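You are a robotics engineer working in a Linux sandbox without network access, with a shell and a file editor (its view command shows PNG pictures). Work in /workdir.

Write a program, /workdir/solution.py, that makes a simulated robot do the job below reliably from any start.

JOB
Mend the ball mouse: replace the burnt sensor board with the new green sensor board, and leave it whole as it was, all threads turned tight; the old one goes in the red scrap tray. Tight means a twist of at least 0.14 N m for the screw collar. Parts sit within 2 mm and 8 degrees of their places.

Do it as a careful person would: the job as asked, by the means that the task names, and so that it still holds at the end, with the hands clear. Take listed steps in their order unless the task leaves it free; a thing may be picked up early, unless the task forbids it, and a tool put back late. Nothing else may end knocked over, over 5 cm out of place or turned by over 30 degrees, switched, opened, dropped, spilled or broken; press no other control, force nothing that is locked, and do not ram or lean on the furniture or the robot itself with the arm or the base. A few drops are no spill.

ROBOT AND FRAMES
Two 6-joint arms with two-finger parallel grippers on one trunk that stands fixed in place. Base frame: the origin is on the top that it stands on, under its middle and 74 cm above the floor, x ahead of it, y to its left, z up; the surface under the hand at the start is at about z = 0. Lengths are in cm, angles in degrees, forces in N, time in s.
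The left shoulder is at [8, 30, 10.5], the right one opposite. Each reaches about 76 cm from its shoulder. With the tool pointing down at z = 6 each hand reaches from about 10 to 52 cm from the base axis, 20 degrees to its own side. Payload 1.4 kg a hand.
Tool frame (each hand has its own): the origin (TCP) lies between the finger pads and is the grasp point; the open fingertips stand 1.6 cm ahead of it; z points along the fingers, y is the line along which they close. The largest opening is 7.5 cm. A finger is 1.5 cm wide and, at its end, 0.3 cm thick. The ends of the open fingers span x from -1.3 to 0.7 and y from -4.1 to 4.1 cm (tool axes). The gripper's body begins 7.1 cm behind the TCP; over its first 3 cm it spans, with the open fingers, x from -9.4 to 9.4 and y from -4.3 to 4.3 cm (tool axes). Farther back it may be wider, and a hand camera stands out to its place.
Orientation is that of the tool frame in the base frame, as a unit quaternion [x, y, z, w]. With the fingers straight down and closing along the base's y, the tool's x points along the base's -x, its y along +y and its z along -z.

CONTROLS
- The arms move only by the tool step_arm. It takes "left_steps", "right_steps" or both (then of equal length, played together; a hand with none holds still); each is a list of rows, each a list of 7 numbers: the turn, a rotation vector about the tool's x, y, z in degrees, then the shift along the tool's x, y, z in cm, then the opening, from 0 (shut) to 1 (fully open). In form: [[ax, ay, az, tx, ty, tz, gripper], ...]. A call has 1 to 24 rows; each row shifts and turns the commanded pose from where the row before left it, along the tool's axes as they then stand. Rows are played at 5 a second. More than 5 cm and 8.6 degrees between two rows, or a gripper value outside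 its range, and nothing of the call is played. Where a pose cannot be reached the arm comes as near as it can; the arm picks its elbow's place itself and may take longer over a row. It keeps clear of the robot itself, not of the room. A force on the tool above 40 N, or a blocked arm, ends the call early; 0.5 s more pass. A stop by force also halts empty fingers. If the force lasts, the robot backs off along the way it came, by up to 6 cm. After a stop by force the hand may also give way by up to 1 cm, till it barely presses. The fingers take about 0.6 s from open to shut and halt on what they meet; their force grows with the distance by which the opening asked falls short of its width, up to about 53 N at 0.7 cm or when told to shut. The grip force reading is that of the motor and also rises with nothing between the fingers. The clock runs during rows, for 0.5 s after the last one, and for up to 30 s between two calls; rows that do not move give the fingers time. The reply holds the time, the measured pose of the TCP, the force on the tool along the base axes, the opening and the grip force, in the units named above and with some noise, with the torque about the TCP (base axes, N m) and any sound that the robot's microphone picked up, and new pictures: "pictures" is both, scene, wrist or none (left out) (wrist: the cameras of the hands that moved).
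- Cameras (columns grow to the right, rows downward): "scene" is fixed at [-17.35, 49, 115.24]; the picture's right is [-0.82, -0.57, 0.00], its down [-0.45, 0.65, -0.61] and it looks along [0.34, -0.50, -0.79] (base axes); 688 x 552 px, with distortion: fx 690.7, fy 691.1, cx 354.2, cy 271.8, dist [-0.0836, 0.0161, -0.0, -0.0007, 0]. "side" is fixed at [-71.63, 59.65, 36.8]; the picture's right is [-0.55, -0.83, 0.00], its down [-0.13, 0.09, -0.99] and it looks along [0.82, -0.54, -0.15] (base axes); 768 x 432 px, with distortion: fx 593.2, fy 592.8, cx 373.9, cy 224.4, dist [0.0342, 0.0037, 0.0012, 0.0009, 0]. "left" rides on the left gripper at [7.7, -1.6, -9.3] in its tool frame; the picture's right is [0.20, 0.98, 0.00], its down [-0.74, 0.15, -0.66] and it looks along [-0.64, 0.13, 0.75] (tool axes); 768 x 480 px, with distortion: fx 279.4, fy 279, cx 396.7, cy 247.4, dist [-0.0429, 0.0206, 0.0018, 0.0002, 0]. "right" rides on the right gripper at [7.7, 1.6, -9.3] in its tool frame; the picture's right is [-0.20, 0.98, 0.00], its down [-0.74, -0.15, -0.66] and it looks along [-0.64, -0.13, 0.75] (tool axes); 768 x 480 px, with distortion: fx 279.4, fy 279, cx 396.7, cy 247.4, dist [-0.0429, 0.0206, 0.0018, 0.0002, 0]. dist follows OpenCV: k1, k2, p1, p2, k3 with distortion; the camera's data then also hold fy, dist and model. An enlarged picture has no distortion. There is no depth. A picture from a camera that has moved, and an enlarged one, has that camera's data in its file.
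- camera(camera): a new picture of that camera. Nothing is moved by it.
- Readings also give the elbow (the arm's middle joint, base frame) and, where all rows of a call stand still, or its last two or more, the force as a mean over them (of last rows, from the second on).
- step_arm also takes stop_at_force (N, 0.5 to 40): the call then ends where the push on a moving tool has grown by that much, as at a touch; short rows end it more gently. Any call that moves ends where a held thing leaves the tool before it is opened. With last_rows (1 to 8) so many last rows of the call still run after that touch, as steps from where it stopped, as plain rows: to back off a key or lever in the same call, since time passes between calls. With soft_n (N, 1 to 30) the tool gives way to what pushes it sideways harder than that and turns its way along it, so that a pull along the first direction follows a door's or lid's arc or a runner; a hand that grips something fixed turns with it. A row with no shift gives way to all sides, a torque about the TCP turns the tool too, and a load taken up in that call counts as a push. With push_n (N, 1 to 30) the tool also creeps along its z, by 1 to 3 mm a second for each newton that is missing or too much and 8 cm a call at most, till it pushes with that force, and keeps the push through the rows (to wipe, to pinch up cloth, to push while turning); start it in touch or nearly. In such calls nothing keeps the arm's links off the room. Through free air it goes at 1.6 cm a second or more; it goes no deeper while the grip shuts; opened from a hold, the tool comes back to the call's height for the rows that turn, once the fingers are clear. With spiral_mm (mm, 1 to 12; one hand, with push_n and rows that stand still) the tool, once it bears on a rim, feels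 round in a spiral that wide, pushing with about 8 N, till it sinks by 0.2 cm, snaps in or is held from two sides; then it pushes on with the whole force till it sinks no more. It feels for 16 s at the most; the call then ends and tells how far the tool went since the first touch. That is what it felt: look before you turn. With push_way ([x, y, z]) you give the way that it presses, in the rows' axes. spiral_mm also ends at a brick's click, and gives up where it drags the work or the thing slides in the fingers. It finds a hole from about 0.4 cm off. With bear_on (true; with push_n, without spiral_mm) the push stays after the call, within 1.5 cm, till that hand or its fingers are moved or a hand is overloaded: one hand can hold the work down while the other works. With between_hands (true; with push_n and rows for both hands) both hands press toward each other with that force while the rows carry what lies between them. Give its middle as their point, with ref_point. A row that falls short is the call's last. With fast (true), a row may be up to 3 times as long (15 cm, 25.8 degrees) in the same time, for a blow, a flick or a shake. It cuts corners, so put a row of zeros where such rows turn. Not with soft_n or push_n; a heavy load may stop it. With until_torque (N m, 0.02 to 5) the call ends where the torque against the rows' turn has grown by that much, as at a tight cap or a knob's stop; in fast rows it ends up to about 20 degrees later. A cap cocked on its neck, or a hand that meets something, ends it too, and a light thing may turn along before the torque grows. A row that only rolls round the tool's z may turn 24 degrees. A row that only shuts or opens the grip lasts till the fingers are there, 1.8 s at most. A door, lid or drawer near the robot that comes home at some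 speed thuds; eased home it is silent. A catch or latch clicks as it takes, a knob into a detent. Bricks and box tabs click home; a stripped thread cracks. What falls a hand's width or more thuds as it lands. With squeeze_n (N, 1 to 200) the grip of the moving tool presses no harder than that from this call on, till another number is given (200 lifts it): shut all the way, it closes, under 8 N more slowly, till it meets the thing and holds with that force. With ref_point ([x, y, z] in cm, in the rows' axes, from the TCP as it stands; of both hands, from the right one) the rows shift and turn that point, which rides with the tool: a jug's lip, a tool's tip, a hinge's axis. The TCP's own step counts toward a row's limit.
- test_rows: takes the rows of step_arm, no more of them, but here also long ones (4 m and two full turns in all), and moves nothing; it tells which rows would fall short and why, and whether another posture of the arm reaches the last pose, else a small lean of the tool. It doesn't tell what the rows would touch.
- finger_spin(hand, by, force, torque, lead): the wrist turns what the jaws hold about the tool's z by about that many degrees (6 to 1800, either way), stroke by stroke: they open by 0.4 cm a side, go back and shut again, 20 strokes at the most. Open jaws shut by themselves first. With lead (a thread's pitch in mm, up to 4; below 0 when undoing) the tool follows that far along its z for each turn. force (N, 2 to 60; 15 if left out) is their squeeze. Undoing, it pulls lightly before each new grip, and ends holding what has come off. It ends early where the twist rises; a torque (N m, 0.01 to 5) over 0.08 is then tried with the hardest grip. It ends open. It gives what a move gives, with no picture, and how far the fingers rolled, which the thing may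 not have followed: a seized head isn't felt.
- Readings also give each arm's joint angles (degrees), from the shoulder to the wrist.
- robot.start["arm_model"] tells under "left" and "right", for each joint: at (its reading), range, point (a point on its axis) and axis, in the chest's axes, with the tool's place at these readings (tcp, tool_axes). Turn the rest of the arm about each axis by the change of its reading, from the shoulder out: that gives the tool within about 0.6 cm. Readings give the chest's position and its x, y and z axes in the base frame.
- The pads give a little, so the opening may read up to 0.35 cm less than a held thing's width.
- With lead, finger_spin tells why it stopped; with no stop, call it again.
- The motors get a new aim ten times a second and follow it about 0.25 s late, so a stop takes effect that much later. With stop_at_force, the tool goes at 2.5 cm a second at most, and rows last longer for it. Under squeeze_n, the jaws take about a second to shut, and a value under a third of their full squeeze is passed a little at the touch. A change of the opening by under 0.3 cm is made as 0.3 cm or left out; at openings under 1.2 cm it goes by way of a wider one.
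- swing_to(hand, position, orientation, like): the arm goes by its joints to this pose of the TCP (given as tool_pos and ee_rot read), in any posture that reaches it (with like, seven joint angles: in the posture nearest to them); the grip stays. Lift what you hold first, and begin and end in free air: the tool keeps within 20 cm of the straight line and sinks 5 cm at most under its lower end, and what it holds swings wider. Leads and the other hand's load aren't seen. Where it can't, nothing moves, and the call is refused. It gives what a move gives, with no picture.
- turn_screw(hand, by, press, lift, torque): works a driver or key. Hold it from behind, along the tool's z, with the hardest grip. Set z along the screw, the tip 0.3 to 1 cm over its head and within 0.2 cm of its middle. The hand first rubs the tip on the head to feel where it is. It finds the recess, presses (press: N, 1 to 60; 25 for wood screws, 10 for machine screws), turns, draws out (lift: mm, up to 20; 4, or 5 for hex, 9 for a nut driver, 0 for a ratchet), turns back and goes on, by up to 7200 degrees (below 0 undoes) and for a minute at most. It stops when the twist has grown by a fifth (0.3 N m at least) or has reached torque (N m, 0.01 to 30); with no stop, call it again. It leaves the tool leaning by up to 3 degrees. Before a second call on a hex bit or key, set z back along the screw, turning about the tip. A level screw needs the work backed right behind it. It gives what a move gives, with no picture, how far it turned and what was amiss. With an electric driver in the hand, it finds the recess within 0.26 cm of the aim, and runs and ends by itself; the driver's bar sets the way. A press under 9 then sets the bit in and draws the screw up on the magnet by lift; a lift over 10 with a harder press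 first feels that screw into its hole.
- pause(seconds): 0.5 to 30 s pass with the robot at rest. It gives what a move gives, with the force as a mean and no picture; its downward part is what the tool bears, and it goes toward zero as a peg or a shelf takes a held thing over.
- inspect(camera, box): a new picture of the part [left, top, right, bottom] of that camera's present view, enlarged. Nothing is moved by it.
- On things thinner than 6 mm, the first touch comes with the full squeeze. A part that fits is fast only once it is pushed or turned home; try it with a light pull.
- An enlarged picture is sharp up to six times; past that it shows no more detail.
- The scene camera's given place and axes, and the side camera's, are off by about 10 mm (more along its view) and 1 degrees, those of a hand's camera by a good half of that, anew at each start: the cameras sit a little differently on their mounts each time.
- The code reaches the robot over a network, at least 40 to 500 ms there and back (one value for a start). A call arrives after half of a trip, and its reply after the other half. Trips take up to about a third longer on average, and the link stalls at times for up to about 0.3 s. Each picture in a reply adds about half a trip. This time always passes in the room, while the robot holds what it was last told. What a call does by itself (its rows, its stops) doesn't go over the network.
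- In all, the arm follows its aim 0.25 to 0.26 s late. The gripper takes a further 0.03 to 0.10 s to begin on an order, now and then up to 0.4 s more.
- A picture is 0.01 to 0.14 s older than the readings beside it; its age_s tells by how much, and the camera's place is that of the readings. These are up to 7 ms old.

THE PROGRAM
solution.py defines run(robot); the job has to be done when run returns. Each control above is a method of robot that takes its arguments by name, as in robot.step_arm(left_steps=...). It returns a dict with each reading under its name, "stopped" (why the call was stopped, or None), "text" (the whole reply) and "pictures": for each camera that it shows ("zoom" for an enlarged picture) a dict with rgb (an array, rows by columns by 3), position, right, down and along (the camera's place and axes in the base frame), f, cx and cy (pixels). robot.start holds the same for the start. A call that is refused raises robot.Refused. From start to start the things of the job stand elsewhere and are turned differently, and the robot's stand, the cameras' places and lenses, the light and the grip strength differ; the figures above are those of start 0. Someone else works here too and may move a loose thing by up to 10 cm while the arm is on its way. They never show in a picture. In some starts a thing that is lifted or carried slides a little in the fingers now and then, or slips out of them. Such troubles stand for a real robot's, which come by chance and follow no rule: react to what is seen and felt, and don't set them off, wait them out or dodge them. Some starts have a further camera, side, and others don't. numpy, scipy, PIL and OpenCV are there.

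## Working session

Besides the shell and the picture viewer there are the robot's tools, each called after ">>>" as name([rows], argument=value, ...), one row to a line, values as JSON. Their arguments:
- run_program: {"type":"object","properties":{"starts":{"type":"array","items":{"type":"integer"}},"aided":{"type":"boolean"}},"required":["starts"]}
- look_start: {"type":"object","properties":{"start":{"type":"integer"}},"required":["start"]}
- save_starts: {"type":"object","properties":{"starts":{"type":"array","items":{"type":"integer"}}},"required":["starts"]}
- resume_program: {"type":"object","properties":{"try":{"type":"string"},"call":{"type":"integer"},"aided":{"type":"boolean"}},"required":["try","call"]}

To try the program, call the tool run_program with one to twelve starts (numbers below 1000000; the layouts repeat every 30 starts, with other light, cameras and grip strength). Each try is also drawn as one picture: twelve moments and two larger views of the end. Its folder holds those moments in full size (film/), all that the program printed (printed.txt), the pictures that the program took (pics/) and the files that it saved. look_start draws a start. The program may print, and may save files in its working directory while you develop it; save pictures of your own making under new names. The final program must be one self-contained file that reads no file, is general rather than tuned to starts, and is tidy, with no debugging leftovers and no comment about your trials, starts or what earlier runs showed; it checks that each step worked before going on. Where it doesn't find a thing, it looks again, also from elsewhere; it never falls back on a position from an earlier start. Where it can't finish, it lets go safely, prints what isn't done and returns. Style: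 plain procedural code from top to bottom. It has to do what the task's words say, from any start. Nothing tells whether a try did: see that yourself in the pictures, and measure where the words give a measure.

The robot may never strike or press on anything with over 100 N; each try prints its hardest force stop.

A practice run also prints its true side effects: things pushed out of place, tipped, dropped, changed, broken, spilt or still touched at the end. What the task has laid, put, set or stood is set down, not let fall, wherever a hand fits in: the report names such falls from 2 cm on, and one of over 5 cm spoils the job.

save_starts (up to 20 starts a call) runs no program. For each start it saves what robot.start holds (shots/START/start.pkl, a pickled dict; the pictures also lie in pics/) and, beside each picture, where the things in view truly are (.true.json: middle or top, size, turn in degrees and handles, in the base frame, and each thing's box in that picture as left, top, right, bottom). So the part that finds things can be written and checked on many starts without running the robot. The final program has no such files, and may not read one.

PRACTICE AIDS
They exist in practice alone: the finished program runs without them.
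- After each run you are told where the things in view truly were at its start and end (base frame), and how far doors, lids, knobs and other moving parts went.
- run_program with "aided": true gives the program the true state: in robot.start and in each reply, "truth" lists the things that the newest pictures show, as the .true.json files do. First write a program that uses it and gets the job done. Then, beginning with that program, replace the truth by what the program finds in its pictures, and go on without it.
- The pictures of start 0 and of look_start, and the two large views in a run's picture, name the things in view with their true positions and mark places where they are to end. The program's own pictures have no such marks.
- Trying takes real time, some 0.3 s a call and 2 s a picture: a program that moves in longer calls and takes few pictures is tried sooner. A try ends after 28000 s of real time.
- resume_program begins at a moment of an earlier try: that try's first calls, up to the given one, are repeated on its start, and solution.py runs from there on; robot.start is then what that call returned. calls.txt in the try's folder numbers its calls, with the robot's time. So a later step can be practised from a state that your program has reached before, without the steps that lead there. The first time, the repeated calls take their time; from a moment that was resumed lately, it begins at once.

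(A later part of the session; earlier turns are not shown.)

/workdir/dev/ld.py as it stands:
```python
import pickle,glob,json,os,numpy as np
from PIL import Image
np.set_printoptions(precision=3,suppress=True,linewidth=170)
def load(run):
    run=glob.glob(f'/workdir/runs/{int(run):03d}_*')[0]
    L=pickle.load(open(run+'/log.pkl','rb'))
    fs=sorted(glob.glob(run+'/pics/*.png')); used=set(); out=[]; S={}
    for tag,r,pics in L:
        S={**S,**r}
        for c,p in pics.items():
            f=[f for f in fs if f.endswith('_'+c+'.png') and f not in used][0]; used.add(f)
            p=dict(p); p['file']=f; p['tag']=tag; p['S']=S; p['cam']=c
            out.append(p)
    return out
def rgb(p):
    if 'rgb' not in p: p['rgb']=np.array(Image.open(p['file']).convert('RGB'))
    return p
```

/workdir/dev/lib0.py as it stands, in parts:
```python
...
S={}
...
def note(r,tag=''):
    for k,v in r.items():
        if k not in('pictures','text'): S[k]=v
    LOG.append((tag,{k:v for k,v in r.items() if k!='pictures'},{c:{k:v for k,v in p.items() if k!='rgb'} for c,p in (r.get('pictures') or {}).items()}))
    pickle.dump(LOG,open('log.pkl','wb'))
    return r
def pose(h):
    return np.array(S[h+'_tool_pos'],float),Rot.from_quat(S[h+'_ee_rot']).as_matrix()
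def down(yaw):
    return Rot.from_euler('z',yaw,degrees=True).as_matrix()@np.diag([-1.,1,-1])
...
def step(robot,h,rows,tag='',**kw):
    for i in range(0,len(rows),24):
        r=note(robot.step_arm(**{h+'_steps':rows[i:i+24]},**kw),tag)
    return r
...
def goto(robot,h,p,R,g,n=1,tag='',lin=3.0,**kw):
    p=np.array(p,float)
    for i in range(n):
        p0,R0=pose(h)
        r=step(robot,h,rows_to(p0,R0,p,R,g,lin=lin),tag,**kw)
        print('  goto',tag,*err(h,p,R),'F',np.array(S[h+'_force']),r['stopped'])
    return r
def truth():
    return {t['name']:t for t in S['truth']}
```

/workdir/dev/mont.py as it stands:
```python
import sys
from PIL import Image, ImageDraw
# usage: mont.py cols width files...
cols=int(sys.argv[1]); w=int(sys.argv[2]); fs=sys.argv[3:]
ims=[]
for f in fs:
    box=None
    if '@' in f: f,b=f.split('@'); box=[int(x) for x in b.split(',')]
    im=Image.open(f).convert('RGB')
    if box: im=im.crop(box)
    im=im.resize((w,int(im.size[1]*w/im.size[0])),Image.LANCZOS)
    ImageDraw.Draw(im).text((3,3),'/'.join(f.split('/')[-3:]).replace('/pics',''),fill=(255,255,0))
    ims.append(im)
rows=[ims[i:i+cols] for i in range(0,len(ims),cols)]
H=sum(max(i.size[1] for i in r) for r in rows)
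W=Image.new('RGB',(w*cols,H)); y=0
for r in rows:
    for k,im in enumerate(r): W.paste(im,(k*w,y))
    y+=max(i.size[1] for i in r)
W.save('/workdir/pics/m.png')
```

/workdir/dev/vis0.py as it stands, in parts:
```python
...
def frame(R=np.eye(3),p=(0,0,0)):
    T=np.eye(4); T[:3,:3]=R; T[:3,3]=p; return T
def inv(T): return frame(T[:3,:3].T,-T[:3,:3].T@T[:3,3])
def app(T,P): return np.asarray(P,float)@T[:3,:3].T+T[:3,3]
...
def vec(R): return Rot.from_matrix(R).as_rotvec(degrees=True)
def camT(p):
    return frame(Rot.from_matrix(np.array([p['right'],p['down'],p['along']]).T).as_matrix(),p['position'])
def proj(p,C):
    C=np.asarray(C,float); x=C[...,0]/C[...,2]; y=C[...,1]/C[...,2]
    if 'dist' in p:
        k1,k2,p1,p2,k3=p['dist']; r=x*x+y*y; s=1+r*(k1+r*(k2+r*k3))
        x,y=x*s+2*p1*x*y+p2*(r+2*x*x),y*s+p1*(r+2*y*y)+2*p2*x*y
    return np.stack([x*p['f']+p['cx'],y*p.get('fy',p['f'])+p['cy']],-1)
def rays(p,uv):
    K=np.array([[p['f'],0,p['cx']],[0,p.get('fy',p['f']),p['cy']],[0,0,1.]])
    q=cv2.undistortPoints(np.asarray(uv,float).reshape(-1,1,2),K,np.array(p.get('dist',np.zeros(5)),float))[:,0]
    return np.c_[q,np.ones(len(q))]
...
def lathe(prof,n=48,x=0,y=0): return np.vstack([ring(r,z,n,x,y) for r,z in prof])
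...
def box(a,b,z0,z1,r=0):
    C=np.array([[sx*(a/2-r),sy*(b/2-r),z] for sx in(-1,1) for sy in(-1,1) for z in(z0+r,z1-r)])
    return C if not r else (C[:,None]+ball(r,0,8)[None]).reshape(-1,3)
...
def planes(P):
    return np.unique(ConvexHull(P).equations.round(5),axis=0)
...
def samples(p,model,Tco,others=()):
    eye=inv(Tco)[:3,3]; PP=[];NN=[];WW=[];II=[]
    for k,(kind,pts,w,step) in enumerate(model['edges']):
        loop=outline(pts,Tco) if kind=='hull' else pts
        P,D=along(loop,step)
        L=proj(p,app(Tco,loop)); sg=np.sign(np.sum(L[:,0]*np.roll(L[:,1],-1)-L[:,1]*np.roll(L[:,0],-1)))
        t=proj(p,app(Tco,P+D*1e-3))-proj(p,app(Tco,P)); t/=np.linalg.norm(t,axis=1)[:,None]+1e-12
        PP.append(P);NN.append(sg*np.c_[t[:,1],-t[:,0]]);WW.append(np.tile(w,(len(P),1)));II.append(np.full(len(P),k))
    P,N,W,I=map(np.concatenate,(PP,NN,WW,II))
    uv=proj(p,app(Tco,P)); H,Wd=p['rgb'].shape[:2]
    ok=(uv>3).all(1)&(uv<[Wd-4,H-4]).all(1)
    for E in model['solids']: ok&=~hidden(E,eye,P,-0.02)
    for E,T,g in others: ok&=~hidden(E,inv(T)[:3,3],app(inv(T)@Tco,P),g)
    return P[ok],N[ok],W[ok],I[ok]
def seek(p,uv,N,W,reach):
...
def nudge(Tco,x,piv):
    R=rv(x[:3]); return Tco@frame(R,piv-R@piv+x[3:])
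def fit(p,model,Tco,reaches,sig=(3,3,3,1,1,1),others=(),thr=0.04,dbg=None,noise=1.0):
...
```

View /workdir/pics/m.png

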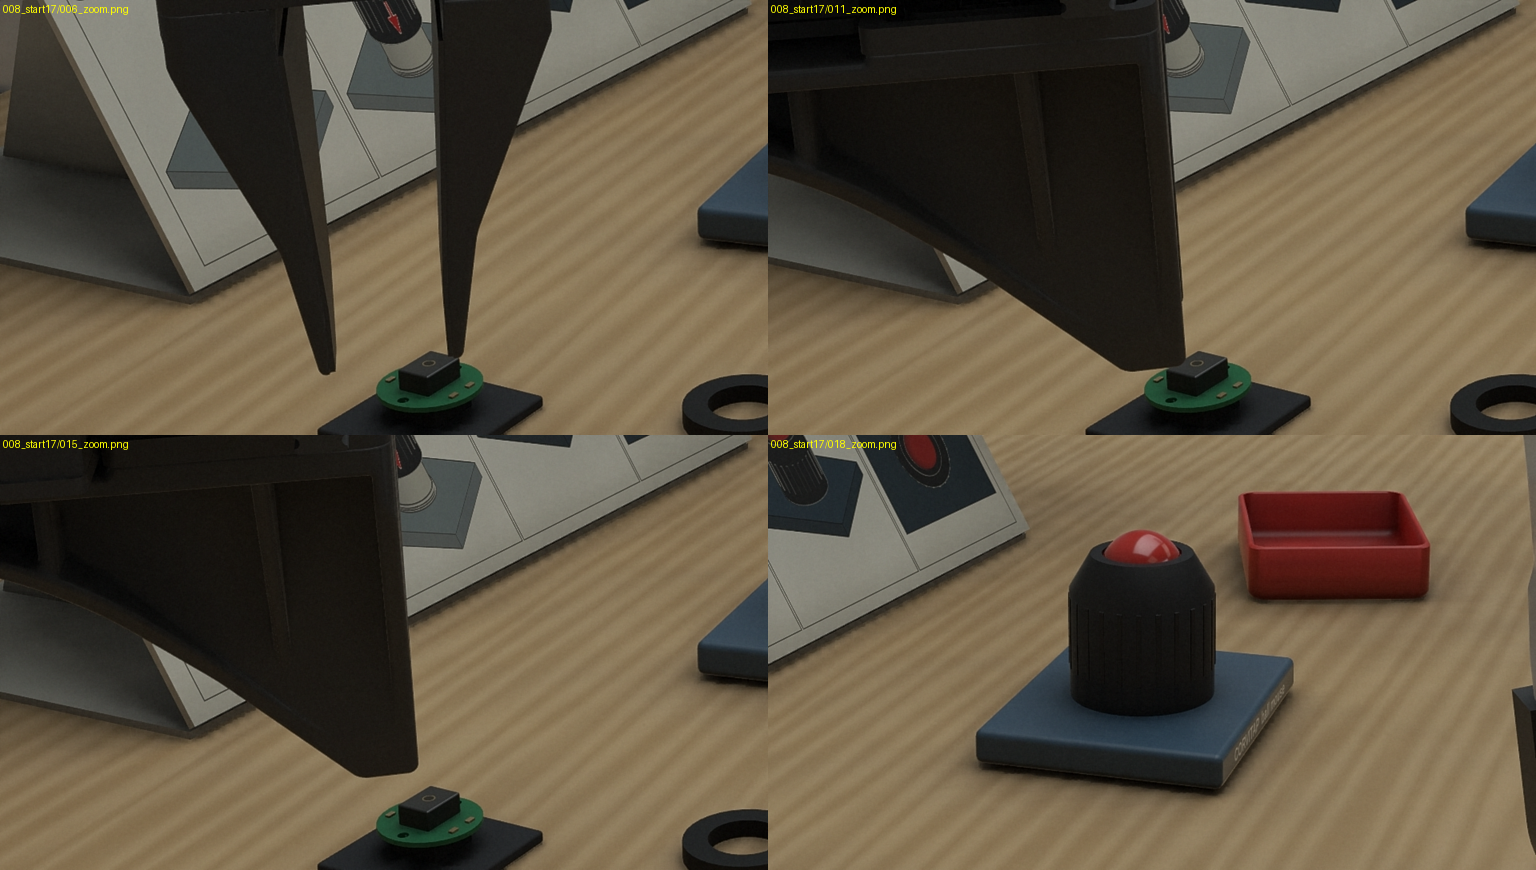

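```bash
cd /workdir; cat > dev/t2.py <<'EOF'
import sys; sys.path.insert(0,'dev')
from ld import *; from vis0 import *
from scipy.optimize import least_squares
L=load(6)
def toolT(S,h): return frame(Rot.from_quat(S[h+'_ee_rot']).as_matrix(),S[h+'_tool_pos'])
def finger(g,gap,s):
    t0,t1,x1,slope,c,yin,yk,zk=g; zk=-1.2
    P=[[0.7-c,yin,1.6],[0.7-c,t0,1.6],[0.7,yin,1.6-c],[0.7,t0+(t1-t0)*c/(1.6-zk),1.6-c],[x1,yin,1.6],[x1,t0,1.6],
       [0.7,yk,zk],[0.7,t1,zk],[x1-slope*(1.6-zk),yk,zk],[x1-slope*(1.6-zk),t1,zk]]
    P=np.array(P); P[:,1]=s*(P[:,1]+gap/2); return P
def sd_poly(Q,pts):
    E=ConvexHull(Q).equations; return (pts@E[:,:2].T+E[:,2]).max(1)
data=[]
for i in list(range(4,9))+list(range(21,26)):
    p=rgb(L[i]); h='right' if i<10 else 'left'
    Tct=inv(camT(p))@toolT(p['S'],h); gap=p['S'][h+'_finger_gap']
    data.append([p,h,Tct,gap])
    print(h,gap,inv(Tct)[:3,3])
g=np.array([.28,.75,-.55,1.45,.1,0,0,-1.2]); X={'left':np.zeros(6),'right':np.zeros(6)}
for reach in (45,25,12,6,4,3):
    obs=[]
    for p,h,Tct,gap in data:
        if gap<.5: continue
        T=nudge(Tct,X[h],np.zeros(3))
        for s in(-1,1):
            M=dict(edges=[('hull',finger(g,gap,s),(1/3,1/3,1/3),0.05)],solids=[])
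            P,N,W,I=samples(p,M,T); k=P[:,2]>-.8; P,N,W=P[k],N[k],W[k]
            uv=proj(p,app(T,P)); off,gg=seek(p,uv,N,W,reach); k=gg>0.1
            obs.append((p,h,Tct,gap,s,(uv+N*off[:,None])[k]))
    def res(v):
        gg=v[:8]; XX={'left':v[8:14],'right':v[14:20]}
        r=[sd_poly(proj(p,app(nudge(Tct,XX[h],np.zeros(3)),finger(gg,gap,s))),pts) for p,h,Tct,gap,s,pts in obs]
        return np.concatenate(r+[(gg-[.28,.75,-.55,1.45,.1,0,0,-1.2])*(100 if reach>20 else 3),v[8:11]*2,v[14:17]*2])
    o=least_squares(res,np.r_[g,X['left'],X['right']],loss='cauchy',f_scale=max(.5,reach/5))
    g=o.x[:8];X={'left':o.x[8:14],'right':o.x[14:20]}
    print(reach,g,X,np.median(np.abs(o.fun)))
for k,(p,h,Tct,gap) in enumerate(data):
    im=(255*(p['rgb']/255.)**.6).astype(np.uint8); im=cv2.resize(im,None,fx=2,fy=2)
    for s in(-1,1):
        Q=proj(p,app(nudge(Tct,X[h],np.zeros(3)),finger(g,gap,s))); Q=Q[ConvexHull(Q).vertices]
        cv2.polylines(im,[((Q*2+.5)*16).astype(np.int32)],True,(0,255,0),1,cv2.LINE_AA,4)
    cv2.imwrite(f'pics/d{k}.png',im[...,::-1])
EOF
python3 dev/t2.py;  python3 dev/mont.py 2 768 pics/d0.png@0,100,1536,900 pics/d3.png@300,100,1100,700 pics/d4.png@300,200,1000,700 pics/d7.png@300,0,1300,700
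```

```text
right 7.49 [ 7.702  1.606 -9.435]
right 5.59 [ 7.711  1.601 -9.445]
right 3.8 [ 7.733  1.595 -9.415]
right 1.9 [ 7.719  1.592 -9.425]
right 0.0 [ 7.727  1.587 -9.435]
left 7.49 [ 7.836 -1.589 -9.325]
left 5.59 [ 7.807 -1.587 -9.345]
left 3.8 [ 7.821 -1.59  -9.345]
left 1.9 [ 7.813 -1.596 -9.345]
left 0.0 [ 7.81  -1.61  -9.335]
45 [-0.565  0.413 -0.331  1.431 -0.949 -0.721 -0.186 -1.2  ] {'left': array([-15.102, -27.404,  -0.512,   0.289,   0.362,   0.321]), 'right': array([-10.473,   9.033,  -0.737,   0.551,  -0.242,  -0.115])} 2.4105850360648304
25 [-0.709  0.763 -0.948  1.558 -0.631 -0.89   0.05  -1.2  ] {'left': array([-15.993, -11.019,  -3.193,   0.565,   0.245,  -0.284]), 'right': array([-14.87 ,   2.013,  -0.789,   0.691,  -0.282,  -0.513])} 1.2210069790537545
12 [-0.617  0.967 -0.995  1.686 -0.83  -0.839  0.279 -1.2  ] {'left': array([-20.923, -16.68 ,  -4.603,   0.409,   0.114,  -0.22 ]), 'right': array([-17.662, -10.475,  -2.39 ,   0.632,  -0.388,  -0.934])} 1.135192082172864
6 [-0.621  0.946 -0.908  1.594 -0.86  -0.848  0.24  -1.2  ] {'left': array([-21.214, -17.554,  -4.424,   0.398,   0.12 ,  -0.201]), 'right': array([-17.379, -12.408,  -2.596,   0.576,  -0.378,  -0.919])} 0.8290365948608951
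4 [-0.603  0.958 -0.868  1.573 -0.891 -0.843  0.24  -1.2  ] {'left': array([-21.228, -17.989,  -4.489,   0.362,   0.118,  -0.196]), 'right': array([-17.451, -14.005,  -2.929,   0.509,  -0.386,  -0.915])} 0.685167245669021
3 [-0.584  0.975 -0.857  1.578 -0.922 -0.832  0.242 -1.2  ] {'left': array([-21.175, -18.301,  -4.577,   0.326,   0.115,  -0.197]), 'right': array([-17.358, -14.636,  -3.084,   0.464,  -0.394,  -0.935])} 0.5767745356696423
```

View /workdir/pics/m.png

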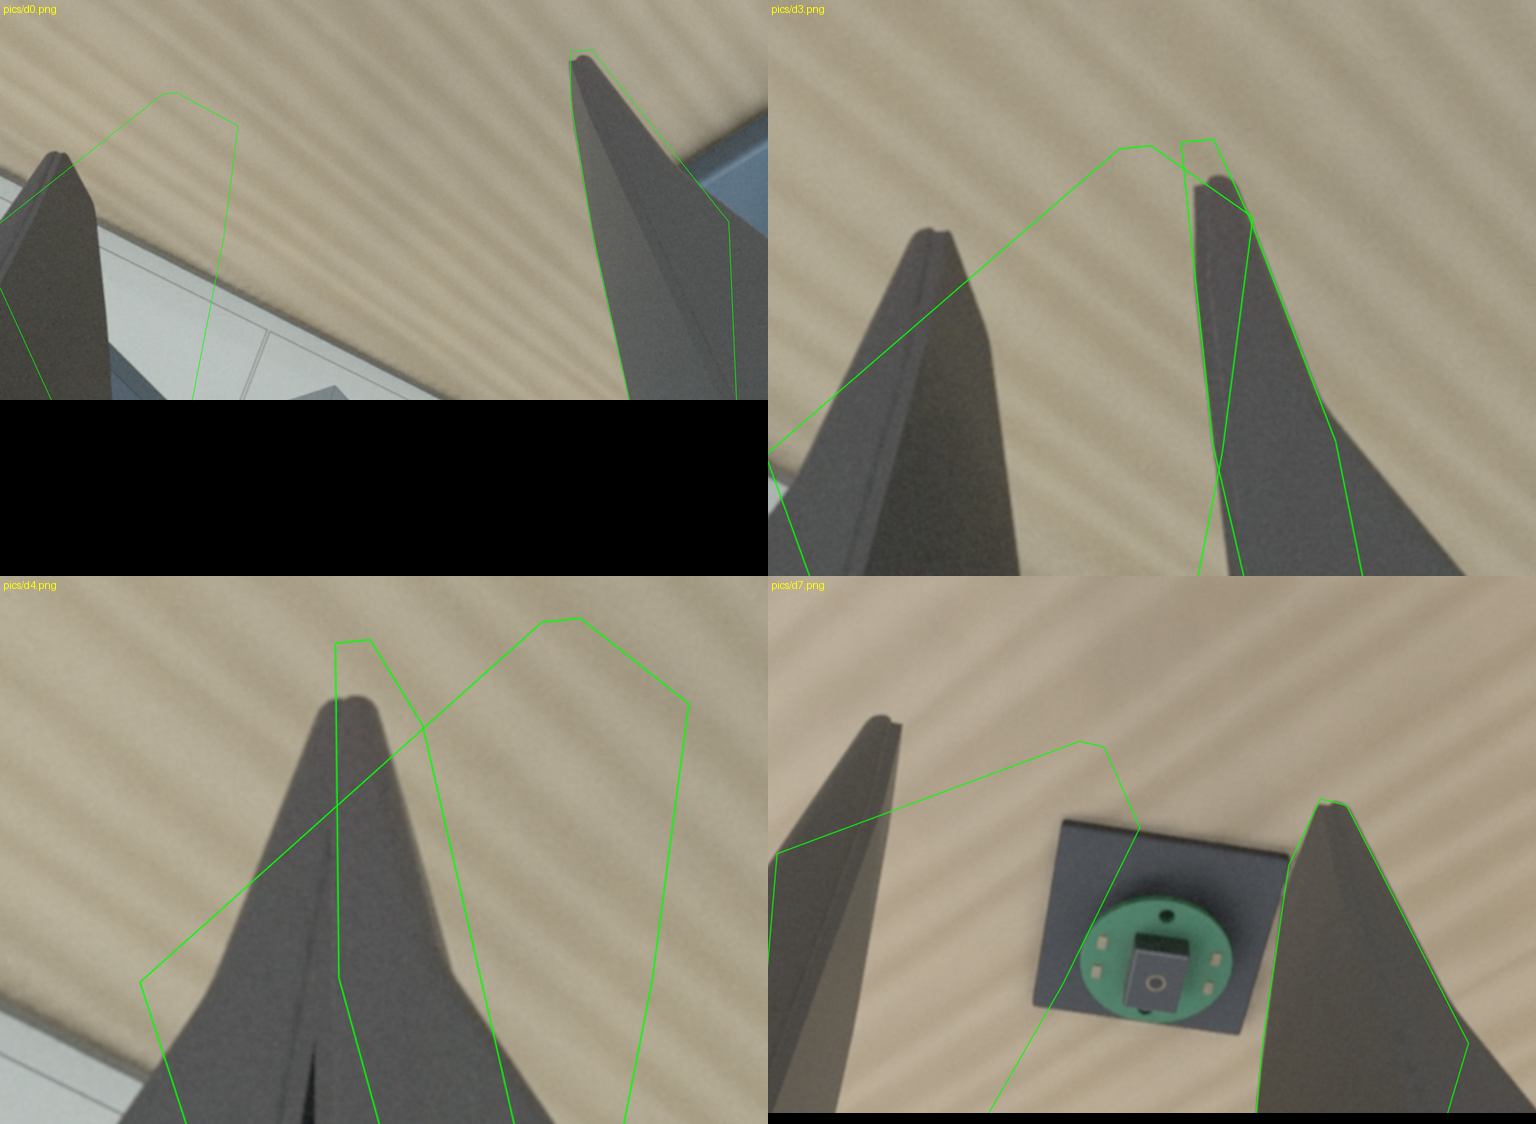

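```bash
cd /workdir; cat > dev/t2.py <<'EOF'
import sys; sys.path.insert(0,'dev')
from ld import *; from vis0 import *
from scipy.optimize import least_squares
L=load(6)
def toolT(S,h): return frame(Rot.from_quat(S[h+'_ee_rot']).as_matrix(),S[h+'_tool_pos'])
def finger(g,gap,s):
    t0,t1,x1,slope,c,yin,yk,zk=g; zk=-1.2
    P=[[0.7-c,yin,1.6],[0.7-c,t0,1.6],[0.7,yin,1.6-c],[0.7,t0+(t1-t0)*c/(1.6-zk),1.6-c],[x1,yin,1.6],[x1,t0,1.6],
       [0.7,yk,zk],[0.7,t1,zk],[x1-slope*(1.6-zk),yk,zk],[x1-slope*(1.6-zk),t1,zk]]
    P=np.array(P); P[:,1]=s*(P[:,1]+gap/2); return P
def sd_poly(Q,pts):
    E=ConvexHull(Q).equations; return (pts@E[:,:2].T+E[:,2]).max(1)
data=[]; X={}
for i in list(range(4,9))+list(range(21,26)):
    p=rgb(L[i]); h='right' if i<10 else 'left'
    Tct=inv(camT(p))@toolT(p['S'],h); gap=p['S'][h+'_finger_gap']
    data.append([p,h,Tct,gap])
for h,(p,_,Tct,gap),tips in (('right',data[0],[[56,202],[582,106]]),('left',data[5],[[84,64],[640,172]])):
    o=least_squares(lambda t:(proj(p,app(Tct,np.array([[.68,-3.88,1.58],[.68,3.88,1.58]])+t))-tips).ravel(),np.zeros(3)); print(o.x,o.fun)
    X[h]=np.r_[0,0,0,o.x]
g0=np.array([.28,.7,-.55,1.45,.05,0,0,-1.2]); g=g0.copy()
for reach in (12,8,6,4,3):
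    obs=[]
    for p,h,Tct,gap in data:
        if gap<.5: continue
        T=nudge(Tct,X[h],np.zeros(3))
        for s in(-1,1):
            M=dict(edges=[('hull',finger(g,gap,s),(1/3,1/3,1/3),0.05)],solids=[])
            P,N,W,I=samples(p,M,T); k=P[:,2]>-.6; P,N,W=P[k],N[k],W[k]
            uv=proj(p,app(T,P)); off,gg=seek(p,uv,N,W,reach); k=gg>0.12
            obs.append((p,h,Tct,gap,s,(uv+N*off[:,None])[k]))
    def res(v):
        gg=v[:8]; XX={'left':v[8:14],'right':v[14:20]}
        r=[sd_poly(proj(p,app(nudge(Tct,XX[h],np.zeros(3)),finger(gg,gap,s))),pts) for p,h,Tct,gap,s,pts in obs]
        return np.concatenate(r+[(gg-g0)*3,v[8:11]*2,v[14:17]*2])
    o=least_squares(res,np.r_[g,X['left'],X['right']],loss='soft_l1',f_scale=max(.5,reach/5))
    g=o.x[:8];X={'left':o.x[8:14],'right':o.x[14:20]}
    print(reach,g,X,np.median(np.abs(o.fun)))
for k,(p,h,Tct,gap) in enumerate(data):
    im=(255*(p['rgb']/255.)**.6).astype(np.uint8); im=cv2.resize(im,None,fx=2,fy=2)
    for s in(-1,1):
        Q=proj(p,app(nudge(Tct,X[h],np.zeros(3)),finger(g,gap,s))); Q=Q[ConvexHull(Q).vertices]
        cv2.polylines(im,[((Q*2+.5)*16).astype(np.int32)],True,(0,255,0),1,cv2.LINE_AA,4)
    cv2.imwrite(f'pics/d{k}.png',im[...,::-1])
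EOF
python3 dev/t2.py;  python3 dev/mont.py 2 700 pics/d0.png@0,100,1536,900 pics/d3.png@300,200,1100,620 pics/d4.png@300,250,1000,700 pics/d7.png@200,100,1300,800
```

```text
[ 0.403 -0.734 -0.313] [-0.294 -1.666  0.27   1.534]
[ 1.006 -0.305 -0.374] [-0.591  3.254  0.644 -3.546]
12 [ 0.283  0.836 -0.309  1.061 -0.036 -0.005  0.084 -1.2  ] {'left': array([-0.049,  0.515,  0.583,  0.888, -0.293, -0.406]), 'right': array([-0.222,  1.408, -0.872,  0.31 , -0.795, -0.3  ])} 0.7844313468637267
8 [ 0.281  0.819 -0.42   0.877 -0.039  0.     0.053 -1.2  ] {'left': array([-0.184,  0.284,  0.511,  0.891, -0.298, -0.396]), 'right': array([-0.094,  0.585, -0.624,  0.318, -0.789, -0.294])} 0.6793751061367743
6 [ 0.281  0.82  -0.414  0.879 -0.039  0.002  0.048 -1.2  ] {'left': array([-0.181,  0.296,  0.515,  0.889, -0.298, -0.393]), 'right': array([-0.088,  0.576, -0.627,  0.316, -0.79 , -0.291])} 0.6739560469745527
4 [ 0.281  0.819 -0.416  0.874 -0.035  0.002  0.047 -1.2  ] {'left': array([-0.183,  0.33 ,  0.522,  0.889, -0.298, -0.39 ]), 'right': array([-0.077,  0.632, -0.637,  0.316, -0.79 , -0.286])} 0.6609101630687348
3 [ 0.283  0.83  -0.407  0.874 -0.06   0.004  0.047 -1.2  ] {'left': array([-0.166,  0.183,  0.586,  0.867, -0.297, -0.396]), 'right': array([-0.112,  0.478, -0.686,  0.296, -0.792, -0.293])} 0.6248469229644442
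```

View /workdir/pics/m.png

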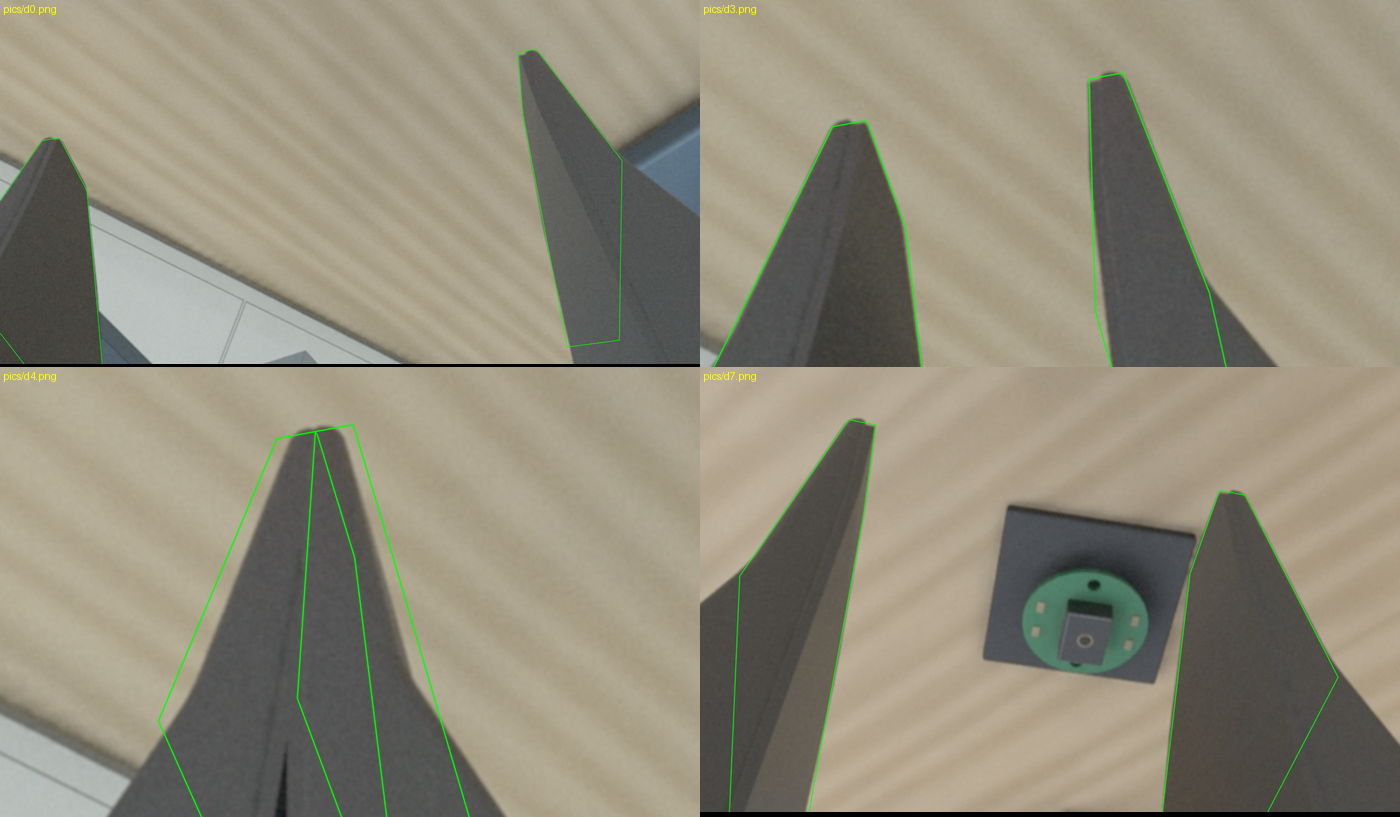

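```bash
cd /workdir; cat >> dev/vis0.py <<'EOF'
def hunt(p,model,Tco,span,others=(),depths=(0.93,1,1.07),yaws=(0,)):
    piv=np.array(model.get('piv',(0,0,0)),float)
    c=app(Tco,piv); px=p['f']/c[2]; k=max(1.,model['size']*px/50); n=int(span*px/k)+1
    im=cv2.GaussianBlur(cv2.resize(p['rgb'],None,fx=1/k,fy=1/k,interpolation=cv2.INTER_AREA).astype(np.float32),(0,0),1.0)
    G=[np.pad(g/(im+25),((n+2,n+2),(n+2,n+2),(0,0))) for g in np.gradient(im,axis=(1,0))]
    best=(-9,None); memo={}
    for yaw in yaws:
        for dz in depths:
            T=frame(p=c*(dz-1))@nudge(Tco,np.r_[0,0,yaw,0,0,0],piv)
            P,N,W,I=samples(p,model,T,others)
            if len(P)<8: continue
            uv=((proj(p,app(T,P))+.5)/k-.5).round().astype(int)+2; S=0
            for (u,v),nn,w,i in zip(uv,N,W,I):
                if not w.any(): continue
                if i not in memo: memo[i]=[g@w.astype(np.float32) for g in G]
                a,b=memo[i]; s=np.s_[v:v+2*n+1,u:u+2*n+1]
                S=S+np.tanh((a[s]*nn[0]+b[s]*nn[1])/model.get('edge',0.05))
            S=S/len(P); v,u=np.unravel_index(S.argmax(),S.shape)
            if S.max()>best[0]:
                r=rays(p,[proj(p,c)+k*np.array([u-n,v-n])])[0]
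                best=(S.max(),frame(p=r/np.linalg.norm(r)*np.linalg.norm(c)*dz-c*dz)@T)
    return best[1],best[0]
def finger(gap,s):
    P=np.array([[x,y,1.6] for x in(.7,-.42) for y in(0,.28)]+[[x,y,-1.2] for x in(.7,-2.9) for y in(.05,.82)]); P[:,1]=s*(P[:,1]+gap/2); return P
def finger_back(gap,s):
    P=np.array([[x,y,-1.2] for x in(.7,-4.5) for y in(.05,.82)]+[[x,y,-5.] for x in(.7,-9.4) for y in(.3,3.0)]); P[:,1]=s*(P[:,1]+gap/2); return P
def fingers_model(gap):
    return dict(edges=[('hull',finger(gap,s),(1/3,1/3,1/3),0.08) for s in(-1,1)],solids=[planes(box(30,30,-9,-0.7))],size=4,piv=(0,0,1),edge=0.1)
COL=lathe([(2.95,1.6),(2.95,6),(2.0,7.5),(1,8.4)])
PLATE=dict(edges=[('hull',box(10,12,.2,1.4,.2),(.5,0,-.5),0.25)],solids=[planes(COL*[1.03,1.03,1])],size=10,edge=0.03)
EOF
cat > dev/t1.py <<'EOF'
import sys,time; sys.path.insert(0,'dev')
from ld import *; from vis0 import *
L=load(6); B=frame(np.eye(3),[25.8,1,0])
M=PLATE; k=0
def toolT(S,h): return frame(Rot.from_quat(S[h+'_ee_rot']).as_matrix(),S[h+'_tool_pos'])
for p in L:
    h='left' if int(os.path.basename(p['file'])[:3])>45 else 'right'
    if p['tag'] in('base',):
        rgb(p); d={}; t=time.time()
        T0=inv(camT(p))@B
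        T0,s=hunt(p,M,T0,4)
        T,q=fit(p,M,T0,(20,10,5,3),dbg=d,thr=0.02)
        E=B@inv(T)@inv(camT(p))
        tcp=np.array(p['S'][h+'_tool_pos'])
        print(p['tag'],h,'s %.2f q %.2f'%(s,q),'rot',vec(E[:3,:3]),'dcam',app(E,p['position'])-p['position'],'rms %.2f'%d['r'][d['good']].std(),time.time()-t)
    if p['tag']=='fing':
        rgb(p); d={}; gap=p['S'][h+'_finger_gap']
        if gap<1: continue
        F=fingers_model(gap); T0=inv(camT(p))@toolT(p['S'],h)
        T1,s=hunt(p,F,T0,2,depths=np.linspace(.85,1.15,7))
        T,q=fit(p,F,T1,(12,6,3),sig=(.3,.3,.3,1,1,1),dbg=d,thr=0.08)
        print(h,gap,'s %.2f q %.2f'%(s,q),(inv(T0)@T)[:3,3],vec((inv(T0)@T)[:3,:3]))
for i in range(30):
    s=pickle.load(open(f'shots/{i}/start.pkl','rb')); o=[]
    for h in('left','right'):
        p=s['pictures'][h]; F=fingers_model(7.49); T0=inv(camT(p))@toolT(s,h)
        T1,sc=hunt(p,F,T0,2.5,depths=np.linspace(.85,1.15,9))
        T,q=fit(p,F,T1,(5,3,2),sig=(.3,.3,.3,1,1,1),thr=0.05)
        o+=[*(inv(T0)@T)[:3,3],sc,q]
    print(i,np.array(o).round(2))
EOF
python3 dev/t1.py
```

```text
Traceback (most recent call last):
  File "/workdir/dev/t1.py", line 21, in <module>
    T,q=fit(p,F,T1,(12,6,3),sig=(.3,.3,.3,1,1,1),dbg=d,thr=0.08)
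        ~~~^^^^^^^^^^^^^^^^^^^^^^^^^^^^^^^^^^^^^^^^^^^^^^^^^^^^^
  File "/workdir/dev/vis0.py", line 76, in fit
    Tco=nudge(T0,x,piv)
  File "/workdir/dev/vis0.py", line 72, in nudge
    R=rv(x[:3]); return Tco@frame(R,piv-R@piv+x[3:])
                        ~~~^~~~~~~~~~~~~~~~~~~~~~~~~
ValueError: matmul: Input operand 0 does not have enough dimensions (has 0, gufunc core with signature (n?,k),(k,m?)->(n?,m?) requires 1)
```

```bash
cd /workdir; python3 - <<'EOF'
s=open('dev/vis0.py').read()
s=s.replace("solids=[planes(box(30,30,-9,-0.7))],size=4","solids=[],zmin=-.7,size=4")
s=s.replace("ok=(uv>3).all(1)&(uv<[Wd-4,H-4]).all(1)","ok=(uv>3).all(1)&(uv<[Wd-4,H-4]).all(1)&(P[:,2]>model.get('zmin',-99))")
open('dev/vis0.py','w').write(s)
EOF
python3 dev/t1.py
```

```text
right 7.49 s 0.88 q 0.96 [ 0.308 -0.773 -0.247] [ 0.14  0.68 -0.17]
right 5.59 s 0.93 q 0.96 [ 0.316 -0.764 -0.255] [0.264 0.878 0.089]
right 3.8 s 0.96 q 0.98 [ 0.322 -0.801 -0.235] [ 0.367  0.655 -0.129]
right 1.9 s 0.98 q 0.97 [ 0.302 -0.8   -0.232] [ 0.529  0.557 -0.096]
base right s 0.81 q 0.90 rot [ 1.58  -0.316 -0.459] dcam [-1.574  1.538 -0.069] rms 0.31 0.023355960845947266
base right s 0.81 q 0.98 rot [ 1.946 -0.468 -0.695] dcam [-1.532  1.367 -0.388] rms 0.34 0.024453401565551758
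base right s 0.77 q 0.97 rot [ 2.992  1.178 -0.529] dcam [-1.307  0.541 -0.482] rms 0.19 0.02190709114074707
base right s 0.86 q 0.91 rot [ 1.561 -1.44  -0.605] dcam [-1.357  1.633 -0.157] rms 0.36 0.021872282028198242
base right s 0.75 q 0.98 rot [ 3.232  0.886 -0.599] dcam [-1.67  -0.154 -0.725] rms 0.25 0.024065494537353516
base right s 0.87 q 0.97 rot [ 3.329 -2.614 -0.354] dcam [-1.137  0.752 -0.121] rms 0.51 0.022394418716430664
left 7.49 s 0.92 q 0.96 [ 0.943 -0.284 -0.355] [-0.103  0.419  0.417]
left 5.59 s 0.98 q 0.96 [ 0.902 -0.301 -0.389] [-0.04   0.502  0.503]
left 3.8 s 0.93 q 0.95 [ 0.899 -0.297 -0.38 ] [0.043 0.548 0.472]
left 1.9 s 0.82 q 0.84 [ 0.874 -0.291 -0.347] [-0.07   0.453  0.544]
base left s 0.97 q 1.00 rot [2.483 2.386 2.22 ] dcam [ 1.085  0.078 -0.002] rms 0.18 0.025029420852661133
base left s 0.93 q 0.99 rot [2.677 2.004 2.498] dcam [ 1.209 -0.096 -0.098] rms 0.24 0.030037879943847656
base left s 0.86 q 0.95 rot [3.623 2.191 2.386] dcam [ 1.357 -0.126 -0.085] rms 0.24 0.028168201446533203
base left s 0.84 q 0.94 rot [2.31  2.621 2.475] dcam [ 0.954  0.19  -0.152] rms 0.31 0.025971412658691406
base left s 0.87 q 0.99 rot [2.214 1.59  2.292] dcam [ 1.278  0.723 -0.505] rms 0.42 0.025881052017211914
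base left s 0.84 q 0.97 rot [2.314 1.829 2.592] dcam [ 0.258  0.395 -0.424] rms 0.33 0.031258344650268555
0 [ 0.33 -0.19 -0.8   0.99  1.   -0.42 -0.38 -0.07  0.9   0.94]
1 [-0.55  0.4   0.86  0.96  1.   -0.12 -0.26  0.07  0.97  1.  ]
2 [ 0.28  0.76 -0.61  0.92  1.   -0.25 -0.16 -0.51  0.96  1.  ]
3 [-0.07 -0.08 -0.19  0.91  1.    0.26  0.33 -0.75  0.97  1.  ]
4 [-0.16  0.07 -0.34  0.79  0.89 -0.16  0.15 -0.47  0.89  0.96]
5 [-0.54  0.16 -0.68  0.93  0.99 -0.66 -0.34  0.22  0.95  0.99]
6 [-0.49  0.29 -0.52  0.95  1.    0.04  0.45 -0.64  0.96  1.  ]
7 [ 0.16 -0.08 -0.38  0.9   0.95  0.33  0.18  0.24  0.97  1.  ]
8 [ 0.68  0.05 -0.65  0.97  1.    0.88 -0.34 -1.19  0.9   1.  ]
9 [-0.38  0.18 -0.01  0.95  1.    0.2   0.28  0.2   0.98  1.  ]
10 [ 0.03 -0.52 -0.64  0.96  1.   -0.23 -0.03 -0.03  0.98  1.  ]
11 [ 0.16 -0.59 -1.05  0.87  1.   -0.21 -0.55 -0.39  0.95  1.  ]
12 [-0.25 -0.53 -0.47  0.95  1.    0.16  0.56 -0.92  0.99  1.  ]
13 [-0.36  0.15  0.72  0.94  1.    0.92  0.63 -0.26  0.97  1.  ]
14 [-0.6  -0.05  0.44  0.95  1.   -0.32 -0.25 -0.6   0.96  1.  ]
15 [ 0.02  0.21 -0.4   0.92  1.    0.06 -0.15 -1.44  0.97  1.  ]
16 [-0.16 -0.15 -1.29  0.94  1.   -0.43  0.07 -0.63  0.95  1.  ]
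17 [ 0.46 -0.15 -1.36  0.97  1.    0.09 -0.76  0.06  0.93  1.  ]
18 [-0.72  0.49  0.31  0.97  1.    0.44 -0.36 -0.87  0.77  0.81]
19 [-0.93  0.27  0.33  0.96  1.   -0.1  -0.33  0.15  0.96  1.  ]
20 [ 0.36 -0.38  0.65  0.94  0.99 -1.25  0.18 -0.07  0.94  1.  ]
21 [-0.35  0.39  0.58  0.94  1.   -1.71 -0.26  1.05  0.98  1.  ]
22 [ 0.68 -0.47  0.    0.97  1.   -0.45 -0.77  1.32  0.55  0.57]
23 [ 0.89 -0.27 -0.41  0.96  1.    0.33 -0.77 -0.38  0.77  0.84]
24 [ 1.13 -0.13 -0.25  0.97  1.   -0.59  0.07  0.13  0.98  1.  ]
25 [-0.67 -0.22 -0.69  0.95  0.98  0.2  -0.6  -1.08  0.93  1.  ]
26 [ 0.36 -0.21  0.1   0.95  0.99 -0.63 -0.09 -0.6   0.97  1.  ]
27 [-0.58 -0.09  0.92  0.97  1.    0.91  0.67 -1.04  0.96  1.  ]
28 [ 0.06 -0.86 -0.48  0.95  1.    0.73  0.04 -0.56  0.95  0.96]
29 [-0.34 -0.54  0.42  0.97  1.   -0.23 -0.31  0.18  0.97  0.98]
```

```bash
cd /workdir; cat > dev/ctl0.py <<'EOF'
MOUNT={}; CORR={}
def toolT(h): return frame(pose(h)[1],pose(h)[0])
def nominal(h):
    s=1 if h=='right' else -1
    return frame(Rot.from_matrix(np.array([[-.2*s,.98,0],[-.74,-.15*s,-.66],[-.64,-.13*s,.75]]).T).as_matrix(),[7.7,1.6*s,-9.3])
def shot(robot,h,Pc,rad,tag=''):
    c=robot.start['pictures'][h]
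    u=proj(c,Pc); s=max(40,rad/Pc[2]*c['f']); s=min(s,240)
    u=np.clip(u,[s*1.6,s],[768-s*1.6,480-s])
    return note(robot.inspect(camera=h,box=[int(u[0]-s*1.6),int(u[1]-s),int(u[0]+s*1.6),int(u[1]+s)]),tag)['pictures']['zoom']
def calibrate(robot,h):
    RM=inv(toolT(h))@camT(note(robot.camera(camera=h),'c')['pictures'][h])
    p=shot(robot,h,inv(RM)[:3,3],4.5,'fing')
    F=fingers_model(S[h+'_finger_gap']); T0=inv(RM)
    T1,s=hunt(p,F,T0,2.5,depths=np.linspace(.85,1.15,9))
    T,q=fit(p,F,T1,(10,5,3),sig=(.3,.3,.3,1,1,1),thr=0.08)
    MOUNT[h]=(RM,inv(T)); print('cal',h,s,q,(RM@T)[:3,3],MOUNT[h][1].tolist())
    CORR[h]=np.eye(4)
def camW(h): return CORR[h]@toolT(h)@MOUNT[h][0]
def toolW(h): return camW(h)@inv(MOUNT[h][1])
def see_plate(robot,h,B,span=4,M=None):
    M=M or PLATE
    p=shot(robot,h,app(inv(camW(h))@B,[0,0,1.5]),9,'plate')
    T0=inv(CORR[h]@camT(p))@B
    T0,s=hunt(p,M,T0,span)
    T,q=fit(p,M,T0,(20,10,5,3),thr=0.02)
    CORR[h]=B@inv(T)@inv(camT(p))
    print('plate s %.2f q %.2f'%(s,q),'rot',vec(CORR[h][:3,:3]),'tool',toolW(h)[:3,3]-B[:3,3],vec(toolW(h)[:3,:3]@np.diag([-1,1,-1])))
def move(robot,h,p,R,g,n=1,**kw):
    T=inv(CORR[h])@frame(R,p)@MOUNT[h][1]@inv(MOUNT[h][0])
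    return goto(robot,h,T[:3,3],T[:3,:3],g,n=n,**kw)
def scene_zoom(robot,P,rad,cam='scene'):
    c=robot.start['pictures'][cam]; C=app(inv(camT(c)),P); u=proj(c,C); s=rad/C[2]*c['f']
    H,W=c['rgb'].shape[:2]
    return note(robot.inspect(camera=cam,box=[int(max(0,u[0]-s)),int(max(0,u[1]-s)),int(min(W,u[0]+s)),int(min(H,u[1]+s))]),cam)
def show(r,h):
    print('   ',r['stopped'],{k:v for k,v in r.items() if k.startswith(h) and k[len(h)+1:] in('tool_pos','force','ft_torque','finger_gap','gripper_force')},[l for l in r['text'].split('\n') if not l.startswith(('left','right','chest'))])
EOF
cat > dev/e4.py <<'EOF'
def run(robot):
    note(robot.start)
    T=truth(); b=np.array(T['mouse base']['centre']); b[2]=0; B=frame(p=b)
    h='left'; sy=30
    yaw=np.degrees(np.arctan2(b[1]-sy,b[0]-6))
    calibrate(robot,h)
    goto(robot,h,[30,sy*0.7,15],down(yaw),1)
    move(robot,h,b+[0,0,13],down(yaw),1)
    see_plate(robot,h,B)
    move(robot,h,b+[0,0,11],down(yaw),1,n=2)
    see_plate(robot,h,B,1)
    move(robot,h,b+[0,0,8],down(yaw),1,n=2)
    see_plate(robot,h,B,1)
    move(robot,h,b+[0,0,4.5],down(yaw),1,n=2)
    see_plate(robot,h,B,1)
    scene_zoom(robot,b+[0,0,5],9,'side')
    r=step(robot,h,[[0]*6+[0]],squeeze_n=30); show(r,h)
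    see_plate(robot,h,B,1)
    r=note(robot.finger_spin(hand=h,by=-180,force=30,lead=-2)); show(r,h)
    scene_zoom(robot,b+[0,0,5],9,'side'); print(truth()['screw collar'],truth().get('mouse base'))
    see_plate(robot,h,B,1)
    r=note(robot.finger_spin(hand=h,by=-1080,force=30,lead=-2)); show(r,h)
    scene_zoom(robot,b+[0,0,5],9,'side'); print(truth()['screw collar'],truth().get('mouse base'))
    see_plate(robot,h,B,1)
EOF
cat dev/lib0.py dev/vis0.py dev/ctl0.py dev/e4.py > solution.py
```

```text
(no output)
```

>>> run_program(starts=[23], aided=true)

```text
start 23: the program ran to its end; ended at 144 s after 23 calls; force stops 0; side effects: none; picture: runs/009_start23/film.png
truly, at the start (base frame, cm): green sensor board middle [38.8, 16.3, 1.6], turned -51.0 degrees; red ball middle [25.8, 1.0, 6.7], turned -90.0 degrees; screw collar middle [25.8, 1.0, 4.6], turned -90.0 degrees; red scrap tray top [27.1, -26.9, 0.4], turned -91.0 degrees; scrap tray middle [27.1, -26.9, 1.4], turned -91.0 degrees; sensor rest middle [38.8, 16.3, 0.6], turned -51.0 degrees; ball ring middle [23.8, 20.0, 0.3], turned -90.0 degrees; leaflet middle [55.9, -9.7, 13.3], turned -86.0 degrees; thumb nut middle [35.8, 58.5, 0.6], turned -90.0 degrees; mouse base middle [25.8, 1.0, 1.9], turned -90.0 degrees
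truly, at the end (base frame, cm): green sensor board middle [38.8, 16.3, 1.6], turned -51.0 degrees; red ball middle [25.9, 1.0, 6.7], turned -90.0 degrees; screw collar middle [25.9, 1.0, 4.6], turned 11.0 degrees; red scrap tray top [27.1, -26.9, 0.4], turned -91.0 degrees; mouse base middle [25.9, 1.0, 1.9], turned -90.0 degrees; scrap tray middle [27.1, -26.9, 1.4], turned -91.0 degrees; ball ring middle [23.8, 20.0, 0.3], turned -90.0 degrees; sensor rest middle [38.8, 16.3, 0.6], turned -51.0 degrees; leaflet middle [55.9, -9.7, 13.3], turned -86.0 degrees
46165846065138, 0.13777581117934312, -1.3478041491940407], [0.0022721608037272116, -0.6617173344630356, 0.7497499626918411, -8.92378945959521], [0.0, 0.0, 0.0, 1.0]]
  goto  [ 0.29 -0.08 -0.09] [-0.11 -0.2   0.14] F [ 1.6 -1.1  0.1] None
  goto  [-0.28 -0.02  0.01] [-0.19  0.41 -0.46] F [-3.5  5.8 -3.4] None
plate s 0.91 q 1.00 rot [2.76 1.85 2.63] tool [ 0.98  0.38 12.5 ] [  1.24   3.31 -53.47]
  goto  [ 0.06  0.13 -0.11] [0.74 0.23 0.39] F [ 2.8 -3.9  1.9] None
  goto  [ 0.07  0.08 -0.02] [-0.09 -0.11  0.07] F [-2.4  3.9 -2.2] None
plate s 0.99 q 1.00 rot [3.03 1.98 2.65] tool [ 0.07  0.21 10.93] [  0.16   0.11 -55.59]
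  goto  [ 0.06 -0.06  0.46] [-0.39 -0.32 -0.06] F [ 1.  -1.8  1.8] None
  goto  [-0.03 -0.05 -0.15] [-0.24 -0.28 -0.06] F [ 1.3 -0.9  1.1] None
plate s 0.97 q 0.97 rot [3.27 2.27 2.63] tool [ 0.14 -0.14  7.83] [  0.     0.02 -55.76]
  goto  [0.04 0.06 0.19] [-0.14 -0.03  0.07] F [-1.9  2.4 -0.3] None
  goto  [-0.07  0.08 -0.17] [ 0.49  0.41 -0.03] F [-0.8  1.3 -0.7] None
plate s 0.92 q 0.90 rot [3.23 2.24 2.6 ] tool [ 0.08 -0.06  4.31] [  0.2    0.58 -55.73]
    None {'left_tool_pos': [25.23, -0.39, 4.62], 'left_force': [3.7, -3.4, 0.9], 'left_ft_torque': [0.04, 0.07, -0.06], 'left_finger_gap': 5.75, 'left_gripper_force': 29.7} ['time: 12.2']
plate s 0.95 q 0.94 rot [3.13 2.11 2.63] tool [ 0.07 -0.07  4.32] [  0.06   0.28 -55.86]
    None {'left_tool_pos': [25.35, -0.18, 4.06], 'left_force': [0.8, -0.4, -0.7], 'left_ft_torque': [0.01, 0.02, -0.02], 'left_finger_gap': 7.46, 'left_gripper_force': 0.1} ['time: 83.6', 'fingers rolled: -103.0', 'strokes: 5']
{'name': 'screw collar', 'centre': [25.8, 1.0, 4.6], 'size': [5.9, 5.9, 5.9], 'yaw': 9.0, 'tilt': 0, 'foot_top_z': [1.7, 7.6]} {'name': 'mouse base', 'centre': [25.8, 1.0, 1.9], 'size': [12.0, 10.0, 3.8], 'yaw': -90.0, 'tilt': 0, 'foot_top_z': [0.0, 3.8]}
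plate s 0.69 q 0.79 rot [2.28 2.14 2.52] tool [0.08 0.09 3.53] [-0.06  1.33 68.59]
    None {'left_tool_pos': [25.69, -0.14, 3.89], 'left_force': [-0.8, 0.2, 0.2], 'left_ft_torque': [0.0, 0.0, -0.02], 'left_finger_gap': 7.46, 'left_gripper_force': 0.0} ['time: 143.8', 'fingers rolled: -3.0', 'strokes: 3']
{'name': 'screw collar', 'centre': [25.9, 1.0, 4.6], 'size': [5.9, 5.9, 5.9], 'yaw': 11.0, 'tilt': 0, 'foot_top_z': [1.7, 7.6]} {'name': 'mouse base', 'centre': [25.9, 1.0, 1.9], 'size': [12.0, 10.0, 3.8], 'yaw': -90.0, 'tilt': 0, 'foot_top_z': [0.0, 3.8]}
plate s 0.84 q 0.85 rot [2.3  3.61 2.24] tool [0.39 0.09 3.41] [ 1.05  3.09 69.5 ]
```

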